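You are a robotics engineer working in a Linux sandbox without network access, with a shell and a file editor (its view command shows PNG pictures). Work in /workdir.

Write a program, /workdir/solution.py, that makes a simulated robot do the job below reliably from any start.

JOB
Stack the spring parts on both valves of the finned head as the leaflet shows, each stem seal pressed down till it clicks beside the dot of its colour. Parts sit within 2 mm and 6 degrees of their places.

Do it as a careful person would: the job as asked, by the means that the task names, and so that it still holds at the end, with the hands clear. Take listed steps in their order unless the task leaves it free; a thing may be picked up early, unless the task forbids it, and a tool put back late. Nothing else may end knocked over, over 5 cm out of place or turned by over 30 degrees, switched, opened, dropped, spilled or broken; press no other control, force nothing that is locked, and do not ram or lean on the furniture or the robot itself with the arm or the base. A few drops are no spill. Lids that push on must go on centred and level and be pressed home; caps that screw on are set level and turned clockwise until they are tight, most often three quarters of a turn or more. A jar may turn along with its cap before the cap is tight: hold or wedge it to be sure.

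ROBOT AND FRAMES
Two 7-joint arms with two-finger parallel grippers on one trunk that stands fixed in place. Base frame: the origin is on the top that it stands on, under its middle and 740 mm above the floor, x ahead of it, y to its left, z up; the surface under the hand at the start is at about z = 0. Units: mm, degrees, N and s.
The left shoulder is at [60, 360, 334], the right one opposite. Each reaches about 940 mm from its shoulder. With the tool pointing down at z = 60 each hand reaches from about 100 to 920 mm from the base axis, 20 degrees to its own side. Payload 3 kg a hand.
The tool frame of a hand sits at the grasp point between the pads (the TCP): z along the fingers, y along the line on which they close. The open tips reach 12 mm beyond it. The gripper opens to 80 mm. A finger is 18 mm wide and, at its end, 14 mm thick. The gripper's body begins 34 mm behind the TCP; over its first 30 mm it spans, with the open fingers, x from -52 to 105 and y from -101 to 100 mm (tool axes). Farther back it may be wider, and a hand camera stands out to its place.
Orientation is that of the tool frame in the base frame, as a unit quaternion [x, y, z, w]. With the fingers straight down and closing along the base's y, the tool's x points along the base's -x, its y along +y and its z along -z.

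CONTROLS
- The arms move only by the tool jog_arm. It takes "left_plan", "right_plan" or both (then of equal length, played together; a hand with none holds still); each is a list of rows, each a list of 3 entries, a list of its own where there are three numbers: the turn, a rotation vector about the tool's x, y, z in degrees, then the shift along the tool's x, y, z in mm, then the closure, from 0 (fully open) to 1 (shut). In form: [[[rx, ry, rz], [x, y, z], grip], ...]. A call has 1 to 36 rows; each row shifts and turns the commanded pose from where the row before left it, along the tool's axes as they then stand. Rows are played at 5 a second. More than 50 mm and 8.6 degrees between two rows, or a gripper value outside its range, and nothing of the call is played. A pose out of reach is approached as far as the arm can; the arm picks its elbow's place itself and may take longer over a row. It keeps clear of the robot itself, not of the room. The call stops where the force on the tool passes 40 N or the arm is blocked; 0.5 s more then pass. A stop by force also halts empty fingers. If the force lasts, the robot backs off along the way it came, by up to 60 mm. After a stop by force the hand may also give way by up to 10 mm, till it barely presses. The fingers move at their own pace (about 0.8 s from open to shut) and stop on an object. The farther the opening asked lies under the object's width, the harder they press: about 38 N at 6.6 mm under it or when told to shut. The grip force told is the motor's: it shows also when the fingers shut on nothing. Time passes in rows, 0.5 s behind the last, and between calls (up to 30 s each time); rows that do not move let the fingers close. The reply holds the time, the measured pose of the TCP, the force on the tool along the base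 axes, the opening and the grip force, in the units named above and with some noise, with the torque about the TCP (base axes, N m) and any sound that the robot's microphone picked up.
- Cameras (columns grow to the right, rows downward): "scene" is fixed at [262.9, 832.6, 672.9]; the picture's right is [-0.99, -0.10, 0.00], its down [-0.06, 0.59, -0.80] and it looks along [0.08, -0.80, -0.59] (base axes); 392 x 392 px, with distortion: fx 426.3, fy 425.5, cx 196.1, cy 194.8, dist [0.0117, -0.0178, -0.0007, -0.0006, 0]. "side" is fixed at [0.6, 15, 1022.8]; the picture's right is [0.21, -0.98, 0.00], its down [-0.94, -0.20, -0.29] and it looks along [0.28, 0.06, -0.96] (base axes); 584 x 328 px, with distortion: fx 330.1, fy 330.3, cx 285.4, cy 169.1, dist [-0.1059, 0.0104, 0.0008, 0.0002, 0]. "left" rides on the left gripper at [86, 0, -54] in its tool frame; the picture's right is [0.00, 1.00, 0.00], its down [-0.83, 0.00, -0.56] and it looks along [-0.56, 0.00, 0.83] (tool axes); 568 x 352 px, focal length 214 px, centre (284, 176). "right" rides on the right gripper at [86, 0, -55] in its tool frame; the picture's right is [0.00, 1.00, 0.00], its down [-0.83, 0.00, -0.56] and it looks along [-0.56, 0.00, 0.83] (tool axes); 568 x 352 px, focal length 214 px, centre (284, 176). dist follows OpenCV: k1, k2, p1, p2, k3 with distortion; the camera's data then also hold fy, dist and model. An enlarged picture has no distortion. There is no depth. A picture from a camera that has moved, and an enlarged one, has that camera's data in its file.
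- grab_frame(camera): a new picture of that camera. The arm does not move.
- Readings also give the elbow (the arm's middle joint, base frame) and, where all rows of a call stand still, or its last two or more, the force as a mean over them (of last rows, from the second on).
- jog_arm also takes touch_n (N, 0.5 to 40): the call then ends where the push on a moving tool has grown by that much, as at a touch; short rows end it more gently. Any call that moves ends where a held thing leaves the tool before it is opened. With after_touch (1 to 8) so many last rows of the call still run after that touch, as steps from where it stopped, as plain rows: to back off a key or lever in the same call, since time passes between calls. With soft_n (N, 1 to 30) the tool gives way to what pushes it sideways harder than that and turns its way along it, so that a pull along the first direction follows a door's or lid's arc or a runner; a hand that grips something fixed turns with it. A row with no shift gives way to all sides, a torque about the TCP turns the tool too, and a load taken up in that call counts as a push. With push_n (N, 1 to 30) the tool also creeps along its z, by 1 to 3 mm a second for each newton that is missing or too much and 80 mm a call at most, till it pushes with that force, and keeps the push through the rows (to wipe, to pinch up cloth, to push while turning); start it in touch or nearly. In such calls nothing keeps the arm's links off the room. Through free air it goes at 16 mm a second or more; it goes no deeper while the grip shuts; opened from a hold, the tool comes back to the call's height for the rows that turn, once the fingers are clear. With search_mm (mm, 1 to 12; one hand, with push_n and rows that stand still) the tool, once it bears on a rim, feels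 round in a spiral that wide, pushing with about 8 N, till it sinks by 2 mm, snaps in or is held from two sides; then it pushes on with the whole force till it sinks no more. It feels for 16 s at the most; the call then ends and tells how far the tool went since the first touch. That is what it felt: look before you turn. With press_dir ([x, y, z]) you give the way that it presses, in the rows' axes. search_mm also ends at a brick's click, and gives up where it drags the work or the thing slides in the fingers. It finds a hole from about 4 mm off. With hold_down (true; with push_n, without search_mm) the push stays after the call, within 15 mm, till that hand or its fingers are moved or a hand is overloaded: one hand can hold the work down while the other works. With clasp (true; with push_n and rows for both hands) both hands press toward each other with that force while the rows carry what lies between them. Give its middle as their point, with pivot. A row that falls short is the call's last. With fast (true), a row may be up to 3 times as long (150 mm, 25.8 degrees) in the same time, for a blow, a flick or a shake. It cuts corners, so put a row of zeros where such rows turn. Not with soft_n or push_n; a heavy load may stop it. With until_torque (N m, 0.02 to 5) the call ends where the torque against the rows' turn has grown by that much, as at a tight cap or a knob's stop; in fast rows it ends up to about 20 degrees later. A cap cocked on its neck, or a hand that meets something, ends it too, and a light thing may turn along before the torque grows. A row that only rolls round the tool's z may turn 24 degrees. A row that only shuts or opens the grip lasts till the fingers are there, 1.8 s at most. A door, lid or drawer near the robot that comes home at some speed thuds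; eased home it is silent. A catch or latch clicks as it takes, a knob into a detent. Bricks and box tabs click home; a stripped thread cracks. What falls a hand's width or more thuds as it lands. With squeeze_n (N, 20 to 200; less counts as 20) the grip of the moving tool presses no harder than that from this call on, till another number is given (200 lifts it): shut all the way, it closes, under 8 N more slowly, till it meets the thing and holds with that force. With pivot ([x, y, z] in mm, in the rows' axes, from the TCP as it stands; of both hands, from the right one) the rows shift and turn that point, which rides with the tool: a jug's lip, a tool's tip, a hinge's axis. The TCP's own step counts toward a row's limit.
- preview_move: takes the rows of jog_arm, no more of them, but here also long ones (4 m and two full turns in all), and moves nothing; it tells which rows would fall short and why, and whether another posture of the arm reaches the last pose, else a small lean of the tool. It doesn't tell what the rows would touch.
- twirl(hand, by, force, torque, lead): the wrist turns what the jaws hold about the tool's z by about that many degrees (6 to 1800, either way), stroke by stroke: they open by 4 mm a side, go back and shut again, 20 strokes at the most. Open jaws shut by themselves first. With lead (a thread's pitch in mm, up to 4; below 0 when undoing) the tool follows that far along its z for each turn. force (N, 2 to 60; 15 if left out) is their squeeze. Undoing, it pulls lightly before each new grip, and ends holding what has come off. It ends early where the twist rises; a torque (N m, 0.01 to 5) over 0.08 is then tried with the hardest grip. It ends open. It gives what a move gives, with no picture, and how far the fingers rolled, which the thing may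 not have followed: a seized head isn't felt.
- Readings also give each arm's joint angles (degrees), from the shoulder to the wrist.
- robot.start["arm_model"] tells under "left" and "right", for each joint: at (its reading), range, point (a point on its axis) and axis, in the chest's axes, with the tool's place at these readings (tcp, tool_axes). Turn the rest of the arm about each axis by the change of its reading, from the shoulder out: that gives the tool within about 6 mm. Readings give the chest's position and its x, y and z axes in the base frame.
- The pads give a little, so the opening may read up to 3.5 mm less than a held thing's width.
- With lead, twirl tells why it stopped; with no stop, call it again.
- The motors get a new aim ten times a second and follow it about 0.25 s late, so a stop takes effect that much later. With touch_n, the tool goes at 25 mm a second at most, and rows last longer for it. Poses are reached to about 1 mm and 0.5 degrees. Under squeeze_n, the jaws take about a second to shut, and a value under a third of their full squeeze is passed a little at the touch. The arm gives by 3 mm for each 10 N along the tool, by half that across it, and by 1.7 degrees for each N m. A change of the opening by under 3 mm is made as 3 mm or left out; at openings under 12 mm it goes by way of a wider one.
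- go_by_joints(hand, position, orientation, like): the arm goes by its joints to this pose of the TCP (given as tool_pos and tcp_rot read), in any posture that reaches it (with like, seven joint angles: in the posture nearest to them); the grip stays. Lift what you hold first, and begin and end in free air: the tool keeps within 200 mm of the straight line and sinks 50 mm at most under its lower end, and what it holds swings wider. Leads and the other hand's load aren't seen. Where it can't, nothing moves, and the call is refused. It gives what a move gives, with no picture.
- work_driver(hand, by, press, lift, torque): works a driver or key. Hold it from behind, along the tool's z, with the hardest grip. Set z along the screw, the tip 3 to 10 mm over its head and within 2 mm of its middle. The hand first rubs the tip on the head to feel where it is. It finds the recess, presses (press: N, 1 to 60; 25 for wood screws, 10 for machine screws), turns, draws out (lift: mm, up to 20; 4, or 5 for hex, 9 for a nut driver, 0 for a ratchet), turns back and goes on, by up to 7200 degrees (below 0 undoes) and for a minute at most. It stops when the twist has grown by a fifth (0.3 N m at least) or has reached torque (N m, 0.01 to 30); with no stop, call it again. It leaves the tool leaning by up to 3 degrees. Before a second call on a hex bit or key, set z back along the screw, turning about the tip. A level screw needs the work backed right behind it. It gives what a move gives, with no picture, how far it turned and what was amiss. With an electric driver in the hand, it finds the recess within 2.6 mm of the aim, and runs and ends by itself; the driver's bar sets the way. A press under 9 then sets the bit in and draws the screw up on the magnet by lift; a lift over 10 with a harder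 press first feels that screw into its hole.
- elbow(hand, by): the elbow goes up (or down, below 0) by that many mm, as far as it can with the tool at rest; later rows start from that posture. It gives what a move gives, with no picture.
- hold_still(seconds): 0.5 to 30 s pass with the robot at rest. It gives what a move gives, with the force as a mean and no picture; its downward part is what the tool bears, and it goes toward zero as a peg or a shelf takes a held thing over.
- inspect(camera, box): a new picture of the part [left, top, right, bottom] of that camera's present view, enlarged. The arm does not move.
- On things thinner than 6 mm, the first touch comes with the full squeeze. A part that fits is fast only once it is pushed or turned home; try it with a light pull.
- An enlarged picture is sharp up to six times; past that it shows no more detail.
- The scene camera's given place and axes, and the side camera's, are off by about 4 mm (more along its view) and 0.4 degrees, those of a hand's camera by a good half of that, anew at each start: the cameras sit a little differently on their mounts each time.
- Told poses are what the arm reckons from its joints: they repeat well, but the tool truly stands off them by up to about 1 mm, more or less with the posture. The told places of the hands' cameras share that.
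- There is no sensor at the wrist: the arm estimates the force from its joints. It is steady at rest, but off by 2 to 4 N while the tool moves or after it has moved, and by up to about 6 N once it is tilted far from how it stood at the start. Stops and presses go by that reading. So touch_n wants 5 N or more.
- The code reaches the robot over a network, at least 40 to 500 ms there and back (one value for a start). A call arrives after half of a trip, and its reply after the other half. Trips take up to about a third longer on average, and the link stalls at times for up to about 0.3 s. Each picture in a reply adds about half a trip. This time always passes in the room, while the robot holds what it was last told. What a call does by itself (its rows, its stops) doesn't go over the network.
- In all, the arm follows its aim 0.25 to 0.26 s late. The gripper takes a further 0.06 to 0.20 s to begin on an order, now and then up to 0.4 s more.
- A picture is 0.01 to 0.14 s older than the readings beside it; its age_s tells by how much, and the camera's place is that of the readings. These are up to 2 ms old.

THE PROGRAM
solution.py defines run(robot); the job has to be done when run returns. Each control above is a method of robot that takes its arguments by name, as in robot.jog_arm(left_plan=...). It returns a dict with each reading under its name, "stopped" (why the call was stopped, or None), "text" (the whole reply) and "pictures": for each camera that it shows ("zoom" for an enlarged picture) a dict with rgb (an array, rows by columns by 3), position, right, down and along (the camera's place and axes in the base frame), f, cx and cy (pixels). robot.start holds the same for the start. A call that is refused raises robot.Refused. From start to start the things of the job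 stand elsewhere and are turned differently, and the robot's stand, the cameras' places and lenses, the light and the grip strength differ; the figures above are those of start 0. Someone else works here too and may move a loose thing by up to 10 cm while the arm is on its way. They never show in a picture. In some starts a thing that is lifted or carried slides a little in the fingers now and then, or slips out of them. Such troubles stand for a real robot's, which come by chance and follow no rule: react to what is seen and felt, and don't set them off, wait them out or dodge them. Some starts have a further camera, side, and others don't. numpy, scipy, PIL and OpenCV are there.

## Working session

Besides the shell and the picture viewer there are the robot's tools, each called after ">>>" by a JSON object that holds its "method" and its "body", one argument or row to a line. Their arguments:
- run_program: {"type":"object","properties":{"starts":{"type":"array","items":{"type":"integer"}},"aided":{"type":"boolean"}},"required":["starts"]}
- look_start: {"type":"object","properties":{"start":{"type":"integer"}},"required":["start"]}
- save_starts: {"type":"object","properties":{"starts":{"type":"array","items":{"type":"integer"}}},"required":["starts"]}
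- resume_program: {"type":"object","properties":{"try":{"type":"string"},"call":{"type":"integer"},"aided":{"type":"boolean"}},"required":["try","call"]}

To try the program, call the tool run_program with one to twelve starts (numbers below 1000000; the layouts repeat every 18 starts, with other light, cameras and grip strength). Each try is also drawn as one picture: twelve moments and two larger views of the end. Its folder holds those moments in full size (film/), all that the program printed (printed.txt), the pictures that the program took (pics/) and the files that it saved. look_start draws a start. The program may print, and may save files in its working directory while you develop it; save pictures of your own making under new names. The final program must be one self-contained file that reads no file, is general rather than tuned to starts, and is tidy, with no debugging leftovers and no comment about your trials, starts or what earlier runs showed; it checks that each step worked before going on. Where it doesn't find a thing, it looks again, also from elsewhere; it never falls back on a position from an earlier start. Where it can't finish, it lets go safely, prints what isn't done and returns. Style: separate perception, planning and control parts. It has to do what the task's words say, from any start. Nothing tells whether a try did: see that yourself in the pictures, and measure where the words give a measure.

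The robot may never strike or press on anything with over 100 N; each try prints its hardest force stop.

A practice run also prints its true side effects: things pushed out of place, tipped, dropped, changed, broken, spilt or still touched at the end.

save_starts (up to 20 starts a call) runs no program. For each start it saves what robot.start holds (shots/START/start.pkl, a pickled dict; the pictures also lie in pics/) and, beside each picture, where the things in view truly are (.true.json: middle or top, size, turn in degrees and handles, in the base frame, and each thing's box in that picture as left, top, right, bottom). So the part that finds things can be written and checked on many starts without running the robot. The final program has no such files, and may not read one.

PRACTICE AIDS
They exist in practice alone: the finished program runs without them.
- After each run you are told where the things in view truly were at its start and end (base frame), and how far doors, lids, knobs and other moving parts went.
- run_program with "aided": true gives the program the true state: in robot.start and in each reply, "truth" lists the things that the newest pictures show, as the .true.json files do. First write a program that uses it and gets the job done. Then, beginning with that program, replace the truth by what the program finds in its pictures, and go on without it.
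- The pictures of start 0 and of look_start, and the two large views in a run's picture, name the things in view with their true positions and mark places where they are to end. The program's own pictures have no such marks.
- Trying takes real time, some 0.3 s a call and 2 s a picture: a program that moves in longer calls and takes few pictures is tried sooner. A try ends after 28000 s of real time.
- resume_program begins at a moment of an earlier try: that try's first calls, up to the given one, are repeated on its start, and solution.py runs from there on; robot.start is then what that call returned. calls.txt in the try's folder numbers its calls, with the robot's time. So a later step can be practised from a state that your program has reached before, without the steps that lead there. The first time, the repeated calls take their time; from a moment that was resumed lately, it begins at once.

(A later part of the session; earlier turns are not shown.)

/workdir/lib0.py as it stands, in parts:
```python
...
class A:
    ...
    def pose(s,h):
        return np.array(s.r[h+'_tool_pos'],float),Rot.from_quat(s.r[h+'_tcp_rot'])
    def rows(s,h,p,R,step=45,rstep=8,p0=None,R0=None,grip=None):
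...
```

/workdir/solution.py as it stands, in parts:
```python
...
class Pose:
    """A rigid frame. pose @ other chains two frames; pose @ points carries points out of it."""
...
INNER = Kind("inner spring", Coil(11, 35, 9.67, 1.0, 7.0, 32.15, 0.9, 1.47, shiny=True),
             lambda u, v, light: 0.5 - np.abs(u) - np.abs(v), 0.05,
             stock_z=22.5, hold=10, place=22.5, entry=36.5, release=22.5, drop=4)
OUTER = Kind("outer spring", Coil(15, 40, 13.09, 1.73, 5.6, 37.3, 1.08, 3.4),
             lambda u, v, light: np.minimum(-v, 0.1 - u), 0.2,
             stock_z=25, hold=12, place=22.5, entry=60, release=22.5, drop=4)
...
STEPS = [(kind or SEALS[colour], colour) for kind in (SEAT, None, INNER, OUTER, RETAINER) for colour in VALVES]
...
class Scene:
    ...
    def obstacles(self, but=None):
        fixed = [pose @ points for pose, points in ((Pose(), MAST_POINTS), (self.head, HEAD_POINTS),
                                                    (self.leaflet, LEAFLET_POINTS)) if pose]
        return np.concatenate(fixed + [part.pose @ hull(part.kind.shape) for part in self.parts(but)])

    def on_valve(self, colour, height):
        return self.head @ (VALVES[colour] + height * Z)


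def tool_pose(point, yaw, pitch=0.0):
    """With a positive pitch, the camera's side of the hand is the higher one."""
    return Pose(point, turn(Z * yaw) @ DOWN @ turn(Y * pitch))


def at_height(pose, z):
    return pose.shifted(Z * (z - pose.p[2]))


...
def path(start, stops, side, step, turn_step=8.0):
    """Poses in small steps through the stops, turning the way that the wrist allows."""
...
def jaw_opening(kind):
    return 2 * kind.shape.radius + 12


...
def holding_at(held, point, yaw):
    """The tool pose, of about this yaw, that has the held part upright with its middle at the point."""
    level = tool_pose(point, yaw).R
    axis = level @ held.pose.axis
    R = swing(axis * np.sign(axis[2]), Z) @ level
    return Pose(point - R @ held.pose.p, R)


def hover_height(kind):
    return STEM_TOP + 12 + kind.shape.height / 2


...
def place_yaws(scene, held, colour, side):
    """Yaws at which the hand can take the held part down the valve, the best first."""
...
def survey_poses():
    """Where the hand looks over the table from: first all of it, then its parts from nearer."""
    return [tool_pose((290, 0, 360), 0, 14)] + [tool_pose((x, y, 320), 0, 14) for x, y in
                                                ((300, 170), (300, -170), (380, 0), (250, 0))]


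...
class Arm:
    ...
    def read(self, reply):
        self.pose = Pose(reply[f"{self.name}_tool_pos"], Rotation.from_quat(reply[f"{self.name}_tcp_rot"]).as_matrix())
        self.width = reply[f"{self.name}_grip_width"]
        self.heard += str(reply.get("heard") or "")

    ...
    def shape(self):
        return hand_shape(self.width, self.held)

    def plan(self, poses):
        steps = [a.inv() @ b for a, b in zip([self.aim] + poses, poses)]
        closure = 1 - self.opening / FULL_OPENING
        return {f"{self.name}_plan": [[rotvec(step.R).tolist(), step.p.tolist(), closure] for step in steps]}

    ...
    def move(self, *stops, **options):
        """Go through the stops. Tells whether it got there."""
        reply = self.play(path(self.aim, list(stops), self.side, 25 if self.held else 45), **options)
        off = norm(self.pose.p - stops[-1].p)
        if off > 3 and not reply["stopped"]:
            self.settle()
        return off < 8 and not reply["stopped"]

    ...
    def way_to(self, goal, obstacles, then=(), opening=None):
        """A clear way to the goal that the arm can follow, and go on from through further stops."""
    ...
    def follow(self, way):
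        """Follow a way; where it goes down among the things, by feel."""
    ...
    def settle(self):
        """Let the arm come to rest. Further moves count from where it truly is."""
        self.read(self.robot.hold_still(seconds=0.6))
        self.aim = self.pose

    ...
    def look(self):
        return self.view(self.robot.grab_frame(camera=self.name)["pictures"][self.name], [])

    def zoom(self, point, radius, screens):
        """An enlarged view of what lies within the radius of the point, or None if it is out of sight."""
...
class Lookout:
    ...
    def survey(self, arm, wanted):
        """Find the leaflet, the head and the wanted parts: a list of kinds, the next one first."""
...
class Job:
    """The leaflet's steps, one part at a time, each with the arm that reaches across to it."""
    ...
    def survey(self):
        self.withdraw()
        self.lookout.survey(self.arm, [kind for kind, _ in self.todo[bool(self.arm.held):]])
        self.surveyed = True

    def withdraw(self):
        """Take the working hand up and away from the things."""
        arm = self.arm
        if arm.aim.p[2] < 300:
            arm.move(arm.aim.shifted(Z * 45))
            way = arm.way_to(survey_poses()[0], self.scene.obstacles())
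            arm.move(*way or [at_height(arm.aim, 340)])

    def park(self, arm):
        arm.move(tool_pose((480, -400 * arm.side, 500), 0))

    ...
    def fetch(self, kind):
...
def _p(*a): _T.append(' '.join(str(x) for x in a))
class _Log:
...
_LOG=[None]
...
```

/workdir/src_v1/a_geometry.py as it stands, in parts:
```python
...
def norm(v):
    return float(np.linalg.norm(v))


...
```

>>> {"method": "run_program", "body": {
  "starts": [0,8,9,10,11,12,13,14,15,16,17,20]
}}

```text
start 0: the program ran to its end; ended at 403 s after 316 calls; force stops 1, the hardest at 40 N; side effects: none; picture: runs/019_start0/film.png
truly, at the start (base frame, mm): finned head middle [193.0, 26.0, 54.0], turned 162.0 degrees; spring seat middle [222.0, 205.0, 16.0], turned -90.0 degrees; inner spring middle [229.0, -141.0, 23.0], turned -98.0 degrees; outer spring middle [220.0, -210.0, 25.0], turned -98.0 degrees; spring retainer middle [222.0, 315.0, 16.0], turned -90.0 degrees; spring seat middle [278.0, 205.0, 16.0], turned -90.0 degrees; inner spring middle [285.0, -149.0, 23.0], turned -98.0 degrees; outer spring middle [275.0, -218.0, 25.0], turned -98.0 degrees; spring retainer middle [278.0, 315.0, 16.0], turned -90.0 degrees; green stem seal middle [222.0, 260.0, 11.0], turned -90.0 degrees; red stem seal middle [278.0, 260.0, 11.0], turned -90.0 degrees; spring leaflet middle [516.0, 94.0, 133.0], turned -73.0 degrees; seal tray middle [250.0, 260.0, 9.0], turned -90.0 degrees
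truly, at the end (base frame, mm): finned head middle [192.0, 25.0, 54.0], turned 163.0 degrees; spring seat middle [164.0, 34.0, 61.0], turned -108.0 degrees; inner spring middle [164.0, 34.0, 81.0], turned -67.0 degrees; outer spring middle [164.0, 34.0, 81.0], turned -23.0 degrees; spring retainer middle [164.0, 34.0, 99.0], turned -75.0 degrees; spring seat middle [220.0, 17.0, 61.0], turned -105.0 degrees; inner spring middle [220.0, 17.0, 81.0], turned -68.0 degrees; outer spring middle [220.0, 17.0, 81.0], turned -143.0 degrees; spring retainer middle [220.0, 17.0, 99.0], turned -90.0 degrees; green stem seal middle [220.0, 17.0, 71.0], turned -16.0 degrees; red stem seal middle [165.0, 34.0, 71.0], turned -15.0 degrees; spring leaflet middle [516.0, 94.0, 133.0], turned -73.0 degrees; spring tray middle [252.0, -179.0, 8.0], turned -98.0 degrees; seal tray middle [252.0, 262.0, 9.0], turned -90.0 degrees

start 8: the program ran to its end; ended at 384 s after 313 calls; force stops 0; side effects: none; picture: runs/019_start8/film.png
truly, at the start (base frame, mm): finned head middle [259.0, 8.0, 54.0], turned 72.0 degrees; spring seat middle [272.0, 155.0, 16.0], turned -90.0 degrees; inner spring middle [253.0, -178.0, 23.0], turned -93.0 degrees; outer spring middle [249.0, -248.0, 25.0], turned -93.0 degrees; spring retainer middle [272.0, 265.0, 16.0], turned -90.0 degrees; spring seat middle [328.0, 155.0, 16.0], turned -90.0 degrees; inner spring middle [309.0, -181.0, 23.0], turned -93.0 degrees; outer spring middle [305.0, -251.0, 25.0], turned -93.0 degrees; spring retainer middle [328.0, 265.0, 16.0], turned -90.0 degrees; green stem seal middle [272.0, 210.0, 11.0], turned -90.0 degrees; red stem seal middle [328.0, 210.0, 11.0], turned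 -90.0 degrees; spring leaflet middle [564.0, -18.0, 133.0], turned -94.0 degrees; seal tray middle [300.0, 210.0, 9.0], turned -90.0 degrees; spring tray middle [279.0, -215.0, 8.0], turned -93.0 degrees
truly, at the end (base frame, mm): finned head middle [259.0, 8.0, 54.0], turned 72.0 degrees; spring seat middle [268.0, 36.0, 61.0], turned -1.0 degrees; inner spring middle [268.0, 36.0, 81.0], turned -151.0 degrees; outer spring middle [268.0, 36.0, 81.0], turned -62.0 degrees; spring retainer middle [267.0, 36.0, 99.0], turned -90.0 degrees; spring seat middle [250.0, -20.0, 61.0], turned -90.0 degrees; inner spring middle [250.0, -20.0, 81.0], turned -121.0 degrees; outer spring middle [250.0, -20.0, 81.0], turned -47.0 degrees; spring retainer middle [250.0, -20.0, 99.0], turned -89.0 degrees; green stem seal middle [250.0, -20.0, 71.0], turned -59.0 degrees; red stem seal middle [267.0, 36.0, 71.0], turned -60.0 degrees; spring leaflet middle [564.0, -18.0, 133.0], turned -94.0 degrees; seal tray middle [300.0, 210.0, 9.0], turned -90.0 degrees; spring tray middle [278.0, -214.0, 8.0], turned -93.0 degrees

start 9: the program ran to its end; ended at 497 s after 368 calls; force stops 2, the hardest at 40 N; side effects: none; picture: runs/019_start9/film.png
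truly, at the start (base frame, mm): finned head middle [171.0, -98.0, 54.0], turned -166.0 degrees; spring seat middle [222.0, 55.0, 16.0], turned -90.0 degrees; inner spring middle [225.0, -312.0, 23.0], turned -101.0 degrees; outer spring middle [212.0, -381.0, 25.0], turned -101.0 degrees; spring retainer middle [222.0, 165.0, 16.0], turned -90.0 degrees; spring seat middle [278.0, 55.0, 16.0], turned -90.0 degrees; inner spring middle [280.0, -323.0, 23.0], turned -101.0 degrees; outer spring middle [267.0, -392.0, 25.0], turned -101.0 degrees; spring retainer middle [278.0, 165.0, 16.0], turned -90.0 degrees; green stem seal middle [222.0, 110.0, 11.0], turned -90.0 degrees; red stem seal middle [278.0, 110.0, 11.0], turned -90.0 degrees; spring leaflet middle [541.0, -98.0, 133.0], turned -86.0 degrees; spring tray middle [246.0, -352.0, 8.0], turned -101.0 degrees
truly, at the end (base frame, mm): finned head middle [170.0, -100.0, 54.0], turned -166.0 degrees; spring seat middle [141.0, -108.0, 61.0], turned 75.0 degrees; inner spring middle [141.0, -108.0, 81.0], turned -148.0 degrees; outer spring middle [141.0, -108.0, 81.0], turned 4.0 degrees; spring retainer middle [141.0, -108.0, 99.0], turned -87.0 degrees; spring seat middle [197.0, -93.0, 61.0], turned -105.0 degrees; inner spring middle [198.0, -94.0, 81.0], turned -131.0 degrees; outer spring middle [197.0, -94.0, 81.0], turned -146.0 degrees; spring retainer middle [198.0, -94.0, 99.0], turned -89.0 degrees; green stem seal middle [198.0, -93.0, 71.0], turned -91.0 degrees; red stem seal middle [142.0, -108.0, 71.0], turned -93.0 degrees; seal tray middle [250.0, 111.0, 9.0], turned -90.0 degrees; spring leaflet middle [541.0, -98.0, 133.0], turned -86.0 degrees

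start 10: the program ran to its end; ended at 426 s after 310 calls; force stops 0; side effects: none; picture: runs/019_start10/film.png
truly, at the start (base frame, mm): finned head middle [306.0, -11.0, 54.0], turned 73.0 degrees; spring seat middle [222.0, 155.0, 16.0], turned -90.0 degrees; inner spring middle [221.0, -211.0, 23.0], turned -80.0 degrees; outer spring middle [233.0, -280.0, 25.0], turned -80.0 degrees; spring retainer middle [222.0, 265.0, 16.0], turned -90.0 degrees; spring seat middle [278.0, 155.0, 16.0], turned -90.0 degrees; inner spring middle [276.0, -201.0, 23.0], turned -80.0 degrees; outer spring middle [288.0, -270.0, 25.0], turned -80.0 degrees; spring retainer middle [278.0, 265.0, 16.0], turned -90.0 degrees; green stem seal middle [222.0, 210.0, 11.0], turned -90.0 degrees; red stem seal middle [278.0, 210.0, 11.0], turned -90.0 degrees; spring leaflet middle [528.0, -74.0, 133.0], turned -81.0 degrees; spring tray middle [255.0, -240.0, 8.0], turned -80.0 degrees; seal tray middle [250.0, 210.0, 9.0], turned -90.0 degrees
truly, at the end (base frame, mm): finned head middle [306.0, -12.0, 54.0], turned 73.0 degrees; spring seat middle [298.0, -39.0, 61.0], turned -135.0 degrees; inner spring middle [297.0, -39.0, 81.0], turned -50.0 degrees; outer spring middle [298.0, -39.0, 81.0], turned -35.0 degrees; spring retainer middle [297.0, -39.0, 99.0], turned -91.0 degrees; spring seat middle [314.0, 16.0, 61.0], turned -119.0 degrees; inner spring middle [314.0, 16.0, 81.0], turned -80.0 degrees; outer spring middle [314.0, 16.0, 81.0], turned -80.0 degrees; spring retainer middle [314.0, 16.0, 99.0], turned -89.0 degrees; green stem seal middle [297.0, -39.0, 71.0], turned -60.0 degrees; red stem seal middle [314.0, 16.0, 71.0],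 turned -60.0 degrees; spring leaflet middle [528.0, -74.0, 133.0], turned -81.0 degrees; seal tray middle [250.0, 210.0, 9.0], turned -90.0 degrees; spring tray middle [255.0, -240.0, 8.0], turned -80.0 degrees
NOT HOME inner spring

start 11: the program ran to its end; ended at 467 s after 313 calls; force stops 0; side effects: none; picture: runs/019_start11/film.png
truly, at the start (base frame, mm): finned head middle [326.0, -25.0, 54.0], turned 31.0 degrees; spring seat middle [261.0, 157.0, 16.0], turned -92.0 degrees; inner spring middle [272.0, -199.0, 23.0], turned -110.0 degrees; outer spring middle [249.0, -265.0, 25.0], turned -110.0 degrees; spring retainer middle [265.0, 267.0, 16.0], turned -92.0 degrees; spring seat middle [317.0, 155.0, 16.0], turned -92.0 degrees; inner spring middle [325.0, -218.0, 23.0], turned -110.0 degrees; outer spring middle [301.0, -284.0, 25.0], turned -110.0 degrees; spring retainer middle [321.0, 265.0, 16.0], turned -92.0 degrees; green stem seal middle [263.0, 212.0, 11.0], turned -92.0 degrees; red stem seal middle [319.0, 210.0, 11.0], turned -92.0 degrees; spring leaflet middle [561.0, 57.0, 133.0], turned -87.0 degrees; seal tray middle [291.0, 211.0, 9.0], turned -92.0 degrees; spring tray middle [287.0, -242.0, 8.0], turned -110.0 degrees
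truly, at the end (base frame, mm): finned head middle [325.0, -25.0, 54.0], turned 31.0 degrees; spring seat middle [301.0, -40.0, 61.0], turned -32.0 degrees; inner spring middle [350.0, -11.0, 81.0], turned -155.0 degrees; outer spring middle [350.0, -11.0, 81.0], turned -109.0 degrees; spring retainer middle [300.0, -40.0, 99.0], turned -92.0 degrees; spring seat middle [350.0, -10.0, 61.0], turned -46.0 degrees; inner spring middle [300.0, -40.0, 81.0], turned -154.0 degrees; outer spring middle [301.0, -40.0, 81.0], turned -94.0 degrees; spring retainer middle [350.0, -10.0, 99.0], turned -112.0 degrees; green stem seal middle [300.0, -40.0, 71.0], turned -92.0 degrees; red stem seal middle [350.0, -10.0, 71.0], turned -89.0 degrees; spring leaflet middle [561.0, 57.0, 133.0], turned -87.0 degrees; seal tray middle [292.0, 212.0, 9.0], turned -91.0 degrees; spring tray middle [287.0, -242.0, 8.0], turned -109.0 degrees

start 12: the program ran to its end; ended at 360 s after 313 calls; force stops 2, the hardest at 40 N; side effects: none; picture: runs/019_start12/film.png
truly, at the start (base frame, mm): finned head middle [250.0, -101.0, 54.0], turned -12.0 degrees; spring seat middle [273.0, 54.0, 16.0], turned -87.0 degrees; inner spring middle [270.0, -311.0, 23.0], turned -103.0 degrees; outer spring middle [255.0, -380.0, 25.0], turned -103.0 degrees; spring retainer middle [267.0, 164.0, 16.0], turned -87.0 degrees; spring seat middle [329.0, 58.0, 16.0], turned -87.0 degrees; inner spring middle [325.0, -324.0, 23.0], turned -103.0 degrees; outer spring middle [309.0, -392.0, 25.0], turned -103.0 degrees; spring retainer middle [323.0, 167.0, 16.0], turned -87.0 degrees; green stem seal middle [270.0, 109.0, 11.0], turned -87.0 degrees; red stem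 seal middle [326.0, 113.0, 11.0], turned -87.0 degrees; spring leaflet middle [569.0, -214.0, 133.0], turned -88.0 degrees; seal tray middle [298.0, 111.0, 9.0], turned -87.0 degrees; spring tray middle [290.0, -352.0, 8.0], turned -103.0 degrees
truly, at the end (base frame, mm): finned head middle [246.0, -100.0, 54.0], turned -12.0 degrees; spring seat middle [274.0, -106.0, 61.0], turned -102.0 degrees; inner spring middle [274.0, -106.0, 81.0], turned -103.0 degrees; outer spring middle [274.0, -106.0, 81.0], turned -103.0 degrees; spring retainer middle [274.0, -106.0, 99.0], turned -60.0 degrees; spring seat middle [217.0, -94.0, 61.0], turned -133.0 degrees; inner spring middle [217.0, -95.0, 81.0], turned -104.0 degrees; outer spring middle [217.0, -94.0, 81.0], turned -104.0 degrees; spring retainer middle [217.0, -94.0, 99.0], turned -89.0 degrees; green stem seal middle [217.0, -94.0, 71.0], turned -88.0 degrees; red stem seal middle [274.0, -106.0, 71.0], turned -70.0 degrees; seal tray middle [298.0, 111.0, 9.0], turned -87.0 degrees; spring leaflet middle [569.0, -214.0, 133.0], turned -88.0 degrees

start 13: the program ran to its end; ended at 359 s after 342 calls; force stops 0; side effects: none; picture: runs/019_start13/film.png
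truly, at the start (base frame, mm): finned head middle [185.0, -19.0, 54.0], turned -90.0 degrees; spring seat middle [222.0, 155.0, 16.0], turned -90.0 degrees; inner spring middle [199.0, -207.0, 23.0], turned -92.0 degrees; outer spring middle [196.0, -277.0, 25.0], turned -92.0 degrees; spring retainer middle [222.0, 265.0, 16.0], turned -90.0 degrees; spring seat middle [278.0, 155.0, 16.0], turned -90.0 degrees; inner spring middle [255.0, -210.0, 23.0], turned -92.0 degrees; outer spring middle [252.0, -280.0, 25.0], turned -92.0 degrees; spring retainer middle [278.0, 265.0, 16.0], turned -90.0 degrees; spring leaflet middle [477.0, -84.0, 133.0], turned -84.0 degrees; seal tray middle [250.0, 210.0, 9.0], turned -90.0 degrees
truly, at the end (base frame, mm): finned head middle [185.0, -19.0, 54.0], turned -90.0 degrees; spring seat middle [184.0, -49.0, 61.0], turned -90.0 degrees; inner spring middle [184.0, -49.0, 81.0], turned -93.0 degrees; outer spring middle [184.0, -49.0, 81.0], turned 87.0 degrees; spring retainer middle [184.0, -49.0, 99.0], turned -105.0 degrees; spring seat middle [185.0, 10.0, 61.0], turned -61.0 degrees; inner spring middle [185.0, 10.0, 81.0], turned -152.0 degrees; outer spring middle [184.0, 10.0, 81.0], turned -122.0 degrees; spring retainer middle [184.0, 10.0, 99.0], turned -92.0 degrees; green stem seal middle [185.0, 10.0, 71.0], turned -135.0 degrees; red stem seal middle [184.0, -48.0, 71.0], turned -135.0 degrees; spring leaflet middle [477.0, -84.0, 133.0], turned -84.0 degrees; seal tray middle [250.0, 208.0, 9.0], turned -90.0 degrees; spring tray middle [226.0, -244.0, 8.0], turned -92.0 degrees
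NOT HOME inner spring

start 14: the program ran to its end; ended at 380 s after 315 calls; force stops 1, the hardest at 40 N; side effects: none; picture: runs/019_start14/film.png
truly, at the start (base frame, mm): finned head middle [185.0, 61.0, 54.0], turned 74.0 degrees; spring seat middle [227.0, 206.0, 16.0], turned -91.0 degrees; inner spring middle [232.0, -202.0, 23.0], turned -59.0 degrees; outer spring middle [267.0, -262.0, 25.0], turned -59.0 degrees; spring retainer middle [230.0, 316.0, 16.0], turned -91.0 degrees; spring seat middle [283.0, 205.0, 16.0], turned -91.0 degrees; inner spring middle [280.0, -174.0, 23.0], turned -59.0 degrees; outer spring middle [315.0, -234.0, 25.0], turned -59.0 degrees; spring retainer middle [286.0, 315.0, 16.0], turned -91.0 degrees; green stem seal middle [229.0, 261.0, 11.0], turned -91.0 degrees; red stem seal middle [285.0, 260.0, 11.0], turned -91.0 degrees; spring leaflet middle [515.0, 98.0, 133.0], turned -87.0 degrees; seal tray middle [257.0, 261.0, 9.0], turned -91.0 degrees; spring tray middle [273.0, -218.0, 8.0], turned -59.0 degrees
truly, at the end (base frame, mm): finned head middle [185.0, 61.0, 54.0], turned 75.0 degrees; spring seat middle [193.0, 89.0, 61.0], turned 165.0 degrees; inner spring middle [177.0, 33.0, 81.0], turned -33.0 degrees; outer spring middle [177.0, 33.0, 81.0], turned -14.0 degrees; spring retainer middle [193.0, 89.0, 99.0], turned -91.0 degrees; spring seat middle [177.0, 33.0, 61.0], turned -93.0 degrees; inner spring middle [193.0, 89.0, 81.0], turned -60.0 degrees; outer spring middle [193.0, 89.0, 81.0], turned -29.0 degrees; spring retainer middle [177.0, 33.0, 99.0], turned -91.0 degrees; green stem seal middle [177.0, 33.0, 71.0], turned -60.0 degrees; red stem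 seal middle [193.0, 88.0, 71.0], turned -61.0 degrees; spring leaflet middle [515.0, 98.0, 133.0], turned -87.0 degrees; spring tray middle [273.0, -218.0, 8.0], turned -59.0 degrees; seal tray middle [256.0, 260.0, 9.0], turned -91.0 degrees
NOT HOME inner spring

start 15: the program ran to its end; ended at 418 s after 311 calls; force stops 0; side effects: none; picture: runs/019_start15/film.png
truly, at the start (base frame, mm): finned head middle [330.0, -39.0, 54.0], turned -175.0 degrees; spring seat middle [283.0, 98.0, 16.0], turned -81.0 degrees; inner spring middle [284.0, -267.0, 23.0], turned -78.0 degrees; outer spring middle [299.0, -336.0, 25.0], turned -78.0 degrees; spring retainer middle [267.0, 207.0, 16.0], turned -81.0 degrees; spring seat middle [339.0, 107.0, 16.0], turned -81.0 degrees; inner spring middle [339.0, -255.0, 23.0], turned -78.0 degrees; outer spring middle [354.0, -324.0, 25.0], turned -78.0 degrees; spring retainer middle [322.0, 215.0, 16.0], turned -81.0 degrees; spring leaflet middle [539.0, -65.0, 133.0], turned -93.0 degrees; spring tray middle [319.0, -296.0, 8.0], turned -78.0 degrees; seal tray middle [303.0, 157.0, 9.0], turned -81.0 degrees
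truly, at the end (base frame, mm): finned head middle [331.0, -38.0, 54.0], turned -174.0 degrees; spring seat middle [360.0, -35.0, 61.0], turned -80.0 degrees; inner spring middle [360.0, -35.0, 81.0], turned -107.0 degrees; outer spring middle [360.0, -34.0, 81.0], turned -107.0 degrees; spring retainer middle [360.0, -35.0, 99.0], turned -81.0 degrees; spring seat middle [302.0, -41.0, 61.0], turned -80.0 degrees; inner spring middle [302.0, -41.0, 81.0], turned -47.0 degrees; outer spring middle [302.0, -41.0, 81.0], turned -77.0 degrees; spring retainer middle [302.0, -41.0, 99.0], turned -81.0 degrees; green stem seal middle [360.0, -35.0, 71.0], turned -80.0 degrees; red stem seal middle [302.0, -41.0, 71.0], turned -81.0 degrees; spring leaflet middle [539.0, -65.0, 133.0], turned -93.0 degrees; seal tray middle [301.0, 154.0, 9.0], turned -82.0 degrees

start 16: the program ran to its end; ended at 387 s after 330 calls; force stops 0; side effects: none; picture: runs/019_start16/film.png
truly, at the start (base frame, mm): finned head middle [335.0, -38.0, 54.0], turned -170.0 degrees; spring seat middle [278.0, 148.0, 16.0], turned -80.0 degrees; inner spring middle [275.0, -236.0, 23.0], turned -69.0 degrees; outer spring middle [300.0, -301.0, 25.0], turned -69.0 degrees; spring retainer middle [258.0, 256.0, 16.0], turned -80.0 degrees; spring seat middle [333.0, 158.0, 16.0], turned -80.0 degrees; inner spring middle [327.0, -215.0, 23.0], turned -69.0 degrees; outer spring middle [352.0, -280.0, 25.0], turned -69.0 degrees; spring retainer middle [313.0, 266.0, 16.0], turned -80.0 degrees; green stem seal middle [268.0, 202.0, 11.0], turned -80.0 degrees; red stem seal middle [323.0, 212.0, 11.0], turned -80.0 degrees; spring leaflet middle [572.0,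 51.0, 133.0], turned -89.0 degrees; spring tray middle [313.0, -258.0, 8.0], turned -69.0 degrees; seal tray middle [296.0, 207.0, 9.0], turned -80.0 degrees
truly, at the end (base frame, mm): finned head middle [335.0, -38.0, 54.0], turned -169.0 degrees; spring seat middle [306.0, -43.0, 61.0], turned -77.0 degrees; inner spring middle [363.0, -33.0, 81.0], turned -38.0 degrees; outer spring middle [363.0, -32.0, 81.0], turned -113.0 degrees; spring retainer middle [306.0, -43.0, 99.0], turned -80.0 degrees; spring seat middle [363.0, -32.0, 61.0], turned -80.0 degrees; inner spring middle [307.0, -43.0, 81.0], turned -107.0 degrees; outer spring middle [306.0, -43.0, 81.0], turned 7.0 degrees; spring retainer middle [363.0, -32.0, 99.0], turned -79.0 degrees; green stem seal middle [363.0, -33.0, 71.0], turned -80.0 degrees; red stem seal middle [306.0, -43.0, 71.0], turned -79.0 degrees; spring leaflet middle [572.0, 51.0, 133.0], turned -89.0 degrees; seal tray middle [296.0, 207.0, 9.0], turned -80.0 degrees; spring tray middle [313.0, -257.0, 8.0], turned -69.0 degrees
the inner spring slipped out of the fingers: looking again

start 17: the program ran to its end; ended at 377 s after 411 calls; force stops 2, the hardest at 40 N; side effects: none; picture: runs/019_start17/film.png
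truly, at the start (base frame, mm): finned head middle [263.0, -110.0, 54.0], turned 152.0 degrees; spring seat middle [222.0, 55.0, 16.0], turned -90.0 degrees; inner spring middle [238.0, -325.0, 23.0], turned -68.0 degrees; outer spring middle [264.0, -390.0, 25.0], turned -68.0 degrees; spring retainer middle [222.0, 165.0, 16.0], turned -90.0 degrees; spring seat middle [278.0, 55.0, 16.0], turned -90.0 degrees; inner spring middle [290.0, -304.0, 23.0], turned -68.0 degrees; outer spring middle [316.0, -369.0, 25.0], turned -68.0 degrees; spring retainer middle [278.0, 165.0, 16.0], turned -90.0 degrees; green stem seal middle [222.0, 110.0, 11.0], turned -90.0 degrees; red stem seal middle [278.0, 110.0, 11.0], turned -90.0 degrees; spring leaflet middle [495.0, -97.0, 133.0], turned -87.0 degrees; spring tray middle [277.0, -347.0, 8.0], turned -68.0 degrees; seal tray middle [250.0, 110.0, 9.0], turned -90.0 degrees
truly, at the end (base frame, mm): finned head middle [263.0, -110.0, 54.0], turned 152.0 degrees; spring seat middle [289.0, -124.0, 61.0], turned -46.0 degrees; inner spring middle [289.0, -125.0, 81.0], turned -103.0 degrees; outer spring middle [289.0, -125.0, 81.0], turned -24.0 degrees; spring retainer middle [289.0, -124.0, 99.0], turned -90.0 degrees; spring seat middle [238.0, -97.0, 61.0], turned -115.0 degrees; inner spring middle [238.0, -97.0, 81.0], turned -69.0 degrees; outer spring middle [238.0, -97.0, 81.0], turned -99.0 degrees; spring retainer middle [238.0, -97.0, 99.0], turned -90.0 degrees; green stem seal middle [289.0, -124.0, 71.0], turned -105.0 degrees; red stem seal middle [237.0, -97.0, 71.0], turned -104.0 degrees; spring leaflet middle [495.0, -97.0, 133.0], turned -87.0 degrees; seal tray middle [250.0, 108.0, 9.0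], turned -90.0 degrees
NOT HOME inner spring

start 20: the program ran to its end; ended at 398 s after 326 calls; force stops 0; side effects: none; picture: runs/019_start20/film.png
truly, at the start (base frame, mm): finned head middle [314.0, 0.0, 54.0], turned -151.0 degrees; spring seat middle [272.0, 155.0, 16.0], turned -90.0 degrees; inner spring middle [270.0, -237.0, 23.0], turned -80.0 degrees; outer spring middle [282.0, -306.0, 25.0], turned -80.0 degrees; spring retainer middle [272.0, 265.0, 16.0], turned -90.0 degrees; spring seat middle [328.0, 155.0, 16.0], turned -90.0 degrees; inner spring middle [325.0, -227.0, 23.0], turned -80.0 degrees; outer spring middle [337.0, -296.0, 25.0], turned -80.0 degrees; spring retainer middle [328.0, 265.0, 16.0], turned -90.0 degrees; green stem seal middle [272.0, 210.0, 11.0], turned -90.0 degrees; red stem seal middle [328.0, 210.0, 11.0], turned -90.0 degrees; spring leaflet middle [548.0, -49.0, 133.0], turned -88.0 degrees; seal tray middle [300.0, 210.0, 9.0], turned -90.0 degrees; spring tray middle [304.0, -267.0, 8.0], turned -80.0 degrees
truly, at the end (base frame, mm): finned head middle [314.0, 0.0, 54.0], turned -152.0 degrees; spring seat middle [340.0, 14.0, 61.0], turned -76.0 degrees; inner spring middle [340.0, 14.0, 81.0], turned -106.0 degrees; outer spring middle [340.0, 14.0, 81.0], turned -124.0 degrees; spring retainer middle [340.0, 14.0, 99.0], turned -91.0 degrees; spring seat middle [289.0, -14.0, 61.0], turned -75.0 degrees; inner spring middle [288.0, -14.0, 81.0], turned -109.0 degrees; outer spring middle [288.0, -15.0, 81.0], turned -79.0 degrees; spring retainer middle [289.0, -14.0, 99.0], turned -90.0 degrees; green stem seal middle [340.0, 14.0, 71.0], turned -149.0 degrees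; red stem seal middle [289.0, -14.0, 71.0], turned -150.0 degrees; spring leaflet middle [548.0, -49.0, 133.0], turned -88.0 degrees; seal tray middle [299.0, 208.0, 9.0], turned -90.0 degrees; spring tray middle [303.0, -266.0, 8.0], turned -80.0 degrees
```

```bash
cd /workdir; for d in runs/019_*; do echo "== $d"; grep -A3 "MISHAP" $d/trace.txt | cut -c1-170; grep "push_n" $d/trace.txt | grep -v "'push_n': 25}.*snap" | cut -c1-200; done
```

```text
== runs/019_start0
    #104 right {'push_n': 25} [164.5, 34.8, 88.6] F [-3.9, -1.2, 3.2] w 14.1  
    #105 right {'push_n': 30} [164.7, 34.8, 78.1] F [-2.6, -9.3, 26.1] w 14.1 snap 
    #130 right {'push_n': 25} [219.8, 16.7, 89.6] F [-5.1, 0.6, 4.0] w 14.1  
    #131 right {'push_n': 30} [220.0, 16.2, 78.2] F [-2.1, 1.0, 1.8] w 14.1 snap the force on the tool passed its limit at 40 N (the readings
== runs/019_start10
== runs/019_start11
== runs/019_start12
== runs/019_start13
== runs/019_start14
    #129 right {'push_n': 25} [175.9, 33.5, 87.9] F [-4.9, 0.7, 10.6] w 14.2  
    #130 right {'push_n': 30} [177.1, 32.8, 75.3] F [1.4, -0.3, 0.1] w 14.2 snap the force on the tool passed its limit at 40 N (the readings
== runs/019_start15
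== runs/019_start16
!! MISHAP #173 the inner spring slipped out of the fingers
 survey left #176
   #180 head OK s 0.91 [334.16 -38.94  57.95] -169.58 px 2.8
   #181 fit inner spring OK s 0.64 t 0.44 [ 325.87 -216.81   22.5 ] d [-0.13  1.19 -0.  ] lean 0.4 px 3.1
== runs/019_start17
== runs/019_start20
== runs/019_start8
== runs/019_start9
    #130 right {'push_n': 25} [143.0, -105.2, 84.9] F [-1.9, -0.8, 2.3] w 13.9  
    #131 right {'push_n': 30} [142.4, -106.5, 78.5] F [-1.0, 0.1, -3.9] w 14.3 snap the force on the tool passed its limit at 40 N (the readings
```

```bash
cd /workdir && grep -h "fit inner spring" runs/019_*/trace.txt | awk '$0 ~ /px 5\./' | cut -c1-140 | grep -v " 22\.[0-9]*\] d" ; echo; python - <<'E'
import glob,re,numpy as np
for d in sorted(glob.glob('/workdir/runs/019_*')):
    for l in open(d+'/trace.txt'):
        if l.startswith('STEP'): k=l[5:22]
        if 'carry yaw' in l: inh=np.array([float(x) for x in l.split('[')[1].strip(']\n').split()])
        if 'held s' in l:
            v=[np.array([float(x) for x in t.split()]) for t in re.findall(r'\[(.*?)\]',l)]
            if np.linalg.norm(v[2]-inh)>0.05 or float(l.split('s ')[1][:4])<0.45: print(d[-8:],k,inh,l.strip())
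E
```

```text
   #188 fit inner spring OK s 0.59 t 0.45 [165.26  34.9   80.88] d [ 0.28 -0.07  0.33] lean 1.2 px 5.5
   #211 fit inner spring OK s 0.54 t 0.44 [220.18  17.31  81.15] d [-0.18 -0.08  0.65] lean 1.4 px 5.5
   #184 fit inner spring OK s 0.63 t 0.47 [314.33  16.33  78.83] d [ 0.06  0.08 -1.65] lean 1.5 px 5.4
   #207 fit inner spring OK s 0.57 t 0.46 [297.37 -39.66  76.48] d [ 0.06 -0.08 -3.98] lean 2.1 px 5.3
   #186 fit inner spring OK s 0.67 t 0.47 [350.71  -9.97  81.07] d [0.11 0.15 0.56] lean 1.5 px 5.5
   #209 fit inner spring OK s 0.59 t 0.47 [300.9  -39.68  80.78] d [0.07 0.16 0.34] lean 0.8 px 5.5
   #184 fit inner spring OK s 0.59 t 0.48 [ 274.03 -105.04   81.17] d [-0.1   0.17  0.66] lean 0.6 px 5.5
   #207 fit inner spring OK s 0.68 t 0.48 [217.38 -93.6   81.43] d [-0.02 -0.04  0.95] lean 0.9 px 5.6
   #185 fit inner spring OK s 0.67 t 0.47 [185.06 -48.87  80.78] d [-0.    0.07  0.3 ] lean 0.1 px 5.5
   #208 fit inner spring OK s 0.68 t 0.48 [185.09   9.03  82.64] d [ 0.01 -0.07  2.06] lean 0.6 px 5.6
   #187 fit inner spring OK s 0.62 t 0.43 [191.8   87.66  80.58] d [-0.02 -0.18  0.16] lean 0.9 px 5.7
   #210 fit inner spring OK s 0.52 t 0.43 [176.21  32.22  78.18] d [-0.06  0.31 -2.31] lean 1.3 px 5.6
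   #184 fit inner spring OK s 0.57 t 0.46 [302.13 -42.11  80.59] d [0.19 0.03 0.13] lean 1.1 px 5.7
   #207 fit inner spring OK s 0.56 t 0.47 [359.84 -35.75  79.07] d [ 0.2  -0.11 -1.42] lean 1.1 px 5.6
   #204 fit inner spring OK s 0.58 t 0.44 [306.28 -43.41  80.09] d [ 0.22  0.05 -0.34] lean 1.6 px 5.6
   #227 fit inner spring OK s 0.70 t 0.43 [363.21 -32.87  81.51] d [-0.   -0.02  1.13] lean 1.2 px 5.7
   #189 fit inner spring OK s 0.53 t 0.47 [238.7  -97.42  78.82] d [ 0.18 -0.08 -1.66] lean 1.6 px 5.4
   #214 fit inner spring OK s 0.53 t 0.46 [ 290.01 -124.58   82.51] d [-0.04  0.02  2.06] lean 1.0 px 5.5
   #199 fit inner spring OK s 0.60 t 0.45 [288.87 -14.5   81.73] d [-0.14 -0.08  1.22] lean 0.3 px 5.4
   #223 fit inner spring OK s 0.59 t 0.45 [340.3   13.    79.54] d [ 0.07  0.04 -1.04] lean 1.8 px 5.3
   #187 fit inner spring OK s 0.60 t 0.43 [267.32  35.59  79.12] d [-0.01 -0.1  -1.42] lean 1.1 px 5.5
   #210 fit inner spring OK s 0.53 t 0.43 [249.85 -19.64  79.68] d [ 0.08 -0.16 -0.82] lean 1.9 px 5.5
   #215 fit inner spring OK s 0.57 t 0.45 [ 141.28 -107.19   80.27] d [-0.07 -0.04 -0.25] lean 1.8 px 5.4
   #238 fit inner spring OK s 0.59 t 0.46 [197.79 -92.67  80.3 ] d [ 0.16 -0.03 -0.23] lean 1.1 px 5.4

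_start10 spring seat red # [0.39 0.   8.25] #51 held s 0.69 [ 0.65 -0.34  7.04] tilt [-1.78  0.04] kept [ 0.65 -0.34  7.04]
_start10 red stem seal red [-0.67  0.    7.81] #97 held s 0.64 [-0.6  -0.21  6.68] tilt [-0.95 -1.6 ] kept [-0.6  -0.21  6.68]
_start10 green stem seal g [0.28 0.   7.83] #121 held s 0.71 [ 0.98 -0.03  6.64] tilt [-0.02 -1.21] kept [ 0.98 -0.03  6.64]
_start10 inner spring red  [-0.42  0.    9.75] #174 held s 0.50 [-0.34 -0.1  12.6 ] tilt [-0.03 -0.47] kept [-0.34 -0.1  12.6 ]
_start10 inner spring gree [-0.01  0.    9.72] #197 held s 0.49 [-0.07  0.08 12.04] tilt [0.26 1.05] kept [-0.07  0.08 12.04]
_start10 spring retainer r [ 0.25  0.   10.11] #274 held s 0.80 [ 0.54 -0.2   8.89] tilt [-0.55  0.18] kept [ 0.54 -0.2   8.89]
_start10 spring retainer g [-0.54  0.   10.55] #297 held s 0.62 [-0.35 -0.02  9.12] tilt [ 0.8 -0.2] kept [-0.35 -0.02  9.12]
_start11 spring seat red # [-0.13  0.    8.24] #51 held s 0.66 [-0.48  0.56  7.47] tilt [3.39 0.05] kept [-0.48  0.56  7.47]
_start11 inner spring red  [ 0.42  0.   10.88] #176 held s 0.58 [ 0.82  0.03 12.1 ] tilt [-0.24  1.04] kept [ 0.82  0.03 12.1 ]
_start12 green stem seal g [0.2  0.   8.43] #121 held s 0.69 [ 0.51  0.03 11.59] tilt [ 0.21 -0.45] kept [ 0.51  0.03 11.59]
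_start12 inner spring gree [0.27 0.   9.31] #197 held s 0.55 [0.81 0.06 7.96] tilt [-0.13  0.27] kept [0.81 0.06 7.96]
_start12 spring retainer r [0.14 0.   9.46] #277 held s 0.76 [ 0.15 -0.04 12.76] tilt [-0.14  0.03] kept [ 0.15 -0.04 12.76]
_start13 inner spring gree [ 0.26  0.   10.54] #198 held s 0.57 [ 0.39 -0.09  9.38] tilt [-0.06  1.04] kept [ 0.39 -0.09  9.38]
_start14 spring seat red # [-0.03  0.    7.54] #51 held s 0.72 [0.15 0.54 7.16] tilt [3.13 0.06] kept [0.15 0.54 7.16]
_start14 inner spring gree [0.18 0.   9.79] #200 held s 0.48 [ 0.38 -0.04 11.05] tilt [0.01 0.15] kept [ 0.38 -0.04 11.05]
_start15 spring retainer r [-0.02  0.    9.51] #275 held s 0.44 [ 0.05 -0.13  9.76] tilt [-1.1   0.15] kept [-0.02  0.    9.51]
_start16 spring seat red # [-0.17  0.    8.53] #52 held s 0.75 [-1.05 -0.15  8.74] tilt [-2.25  0.4 ] kept [-1.05 -0.15  8.74]
_start17 inner spring gree [-0.12  0.   10.25] #204 held s 0.47 [-0.14  0.12 12.99] tilt [ 0.14 -0.59] kept [-0.14  0.12 12.99]
_start20 red stem seal red [0.38 0.   8.12] #109 held s 0.35 [ 0.28 -0.19  7.22] tilt [-0.87 -1.38] kept [0.38 0.   8.12]
_start20 spring retainer r [ 0.23  0.   10.52] #290 held s 0.63 [-0.17 -0.46 10.51] tilt [-2.47  0.75] kept [-0.17 -0.46 10.51]
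9_start8 spring seat red # [-0.24  0.    7.72] #51 held s 0.74 [-0.08 -0.35  6.63] tilt [ 2.29 -0.5 ] kept [-0.08 -0.35  6.63]
9_start8 red stem seal red [0.45 0.   7.87] #97 held s 0.71 [ 0.98 -0.14  7.03] tilt [-0.66 -1.12] kept [ 0.98 -0.14  7.03]
9_start9 spring seat green [-0.06  0.    7.74] #100 held s 0.78 [ 0.26 -0.02  6.78] tilt [ 1.08 -0.51] kept [ 0.26 -0.02  6.78]
9_start9 green stem seal g [-0.44  0.    7.62] #150 held s 0.71 [-0.11  0.3   6.49] tilt [ 1.44 -1.12] kept [-0.11  0.3   6.49]
9_start9 outer spring red  [ 1.23  0.   12.  ] #277 held s 0.66 [ 2.21  0.17 11.63] tilt [-0.26  7.95] kept [ 2.21  0.17 11.63]
```

```bash
cd /workdir && cat > t_drop.py <<'E'

def run(robot):
    _LOG[0]=L=_Log(robot); rec=[]
    rng=np.random.default_rng(int(abs(robot.start['right_tool_pos'][0]*1000+robot.start['pictures']['right']['rgb'].sum()))%100000)
    def truth(): return L.items[-1][2].get('truth')
    try:
        job=Job(L); sc=job.scene
        for arm in job.arms: arm.move(at_height(arm.aim,420))
        job.park(job.arms[1]); job.survey()
        order=[(k,c) for k,c in STEPS if k not in (INNER,OUTER)]; rng.shuffle(order)
        o2=[(k,c) for k,c in STEPS if k in (INNER,OUTER)]; rng.shuffle(o2)
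        job.todo=[]
        _sv=job.survey
        job.survey=lambda: job.withdraw()
        known=[]
        for kind,colour in order+o2:
            try:
                job.fetch(kind); arm=job.arm; frm=arm.pose.p.copy()
                yaw=place_yaws(sc,arm.held,colour,arm.side)[0]
                over=holding_at(arm.held,sc.on_valve(colour,hover_height(kind)),yaw)
                way=arm.way_to(over,sc.obstacles())
                if not way: way=[at_height(arm.aim,150),Pose((280,0,150),arm.aim.R)]
                poses=path(arm.aim,way,arm.side,25)[:36]
                k=int(rng.integers(2,5)) if rng.random()<.7 else int(rng.integers(2,len(poses)))
                k=min(k,len(poses)-1)
                pl=arm.plan(poses[:k+4]); rows=list(pl.values())[0]
                for r in rows[k:]: r[2]=1-jaw_opening(kind)/80
                rep=L.jog_arm(**pl); arm.read(rep); arm.aim=arm.pose; arm.held=None; arm.opening=jaw_opening(kind)
                job.withdraw(); arm.settle(); arm.look(); far=[len(L.items)]; T=list(truth())
                sp=survey_poses()[1 if frm[1]>0 else 2]
                if arm.move(sp): arm.settle(); arm.look(); far.append(len(L.items)); T+=truth()
                c=[t for t in T if t['name']==kind.name and all(norm(np.array(t['centre'])-p.pose.p)>5 for p in sc.loose if p.kind is kind) and all(norm(np.array(t['centre'])-q)>3 for q in known)]
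                near=[]; t=c[-1] if c else None
                if t:
                    known.append(np.array(t['centre'])); aim=np.array(t['centre'])+rng.normal(size=3)*4; got=[]
                    for yaw in (180,135,90,45,0):
                        if any(abs(yaw-g)<89 for g in got) or len(got)==2: continue
                        w=arm.way_to(tool_pose((aim[0],aim[1],max(135,aim[2]+90)),yaw*arm.side),sc.obstacles())
                        if w:
                            arm.follow(w); arm.settle()
                            if arm.zoom(aim,kind.shape.extent+22,[]): got.append(yaw); near.append(len(L.items))
                    tt=[x for x in truth() or [] if x['name']==kind.name]
                    if tt: t=min(tt,key=lambda x:norm(np.array(x['centre'])-t['centre']))
                else: aim=None
                rec.append(dict(kind=kind.name,frm=frm,far=far,near=near,truth=t,aim=aim,all=T,arm=arm.name,corr=(arm.correction.p,arm.correction.R),
                    loose=[(p.kind.name,p.pose.p,p.pose.R) for p in sc.loose],head=(sc.head.p,sc.head.R),leaflet=(sc.leaflet.p,sc.leaflet.R)))
                _p('DROP',kind.name,k,len(poses),frm,t and (t['centre'],t['tilt']),near)
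            except Mishap as m:
                job.arm.held=None; job.withdraw()
    except Exception: _p(_tb.format_exc()); print(_tb.format_exc()[-500:])
    finally:
        open('trace.txt','w').write('\n'.join(_T)+'\n'); _pk.dump(L.items,open('log.pkl','wb')); _pk.dump(_FITS,open('fits.pkl','wb')); _pk.dump(rec,open('drops.pkl','wb'))
E
cat src/[a-z]_*.py t_drop.py > solution.py && python -c "import solution"
```

```text
(no output)
```

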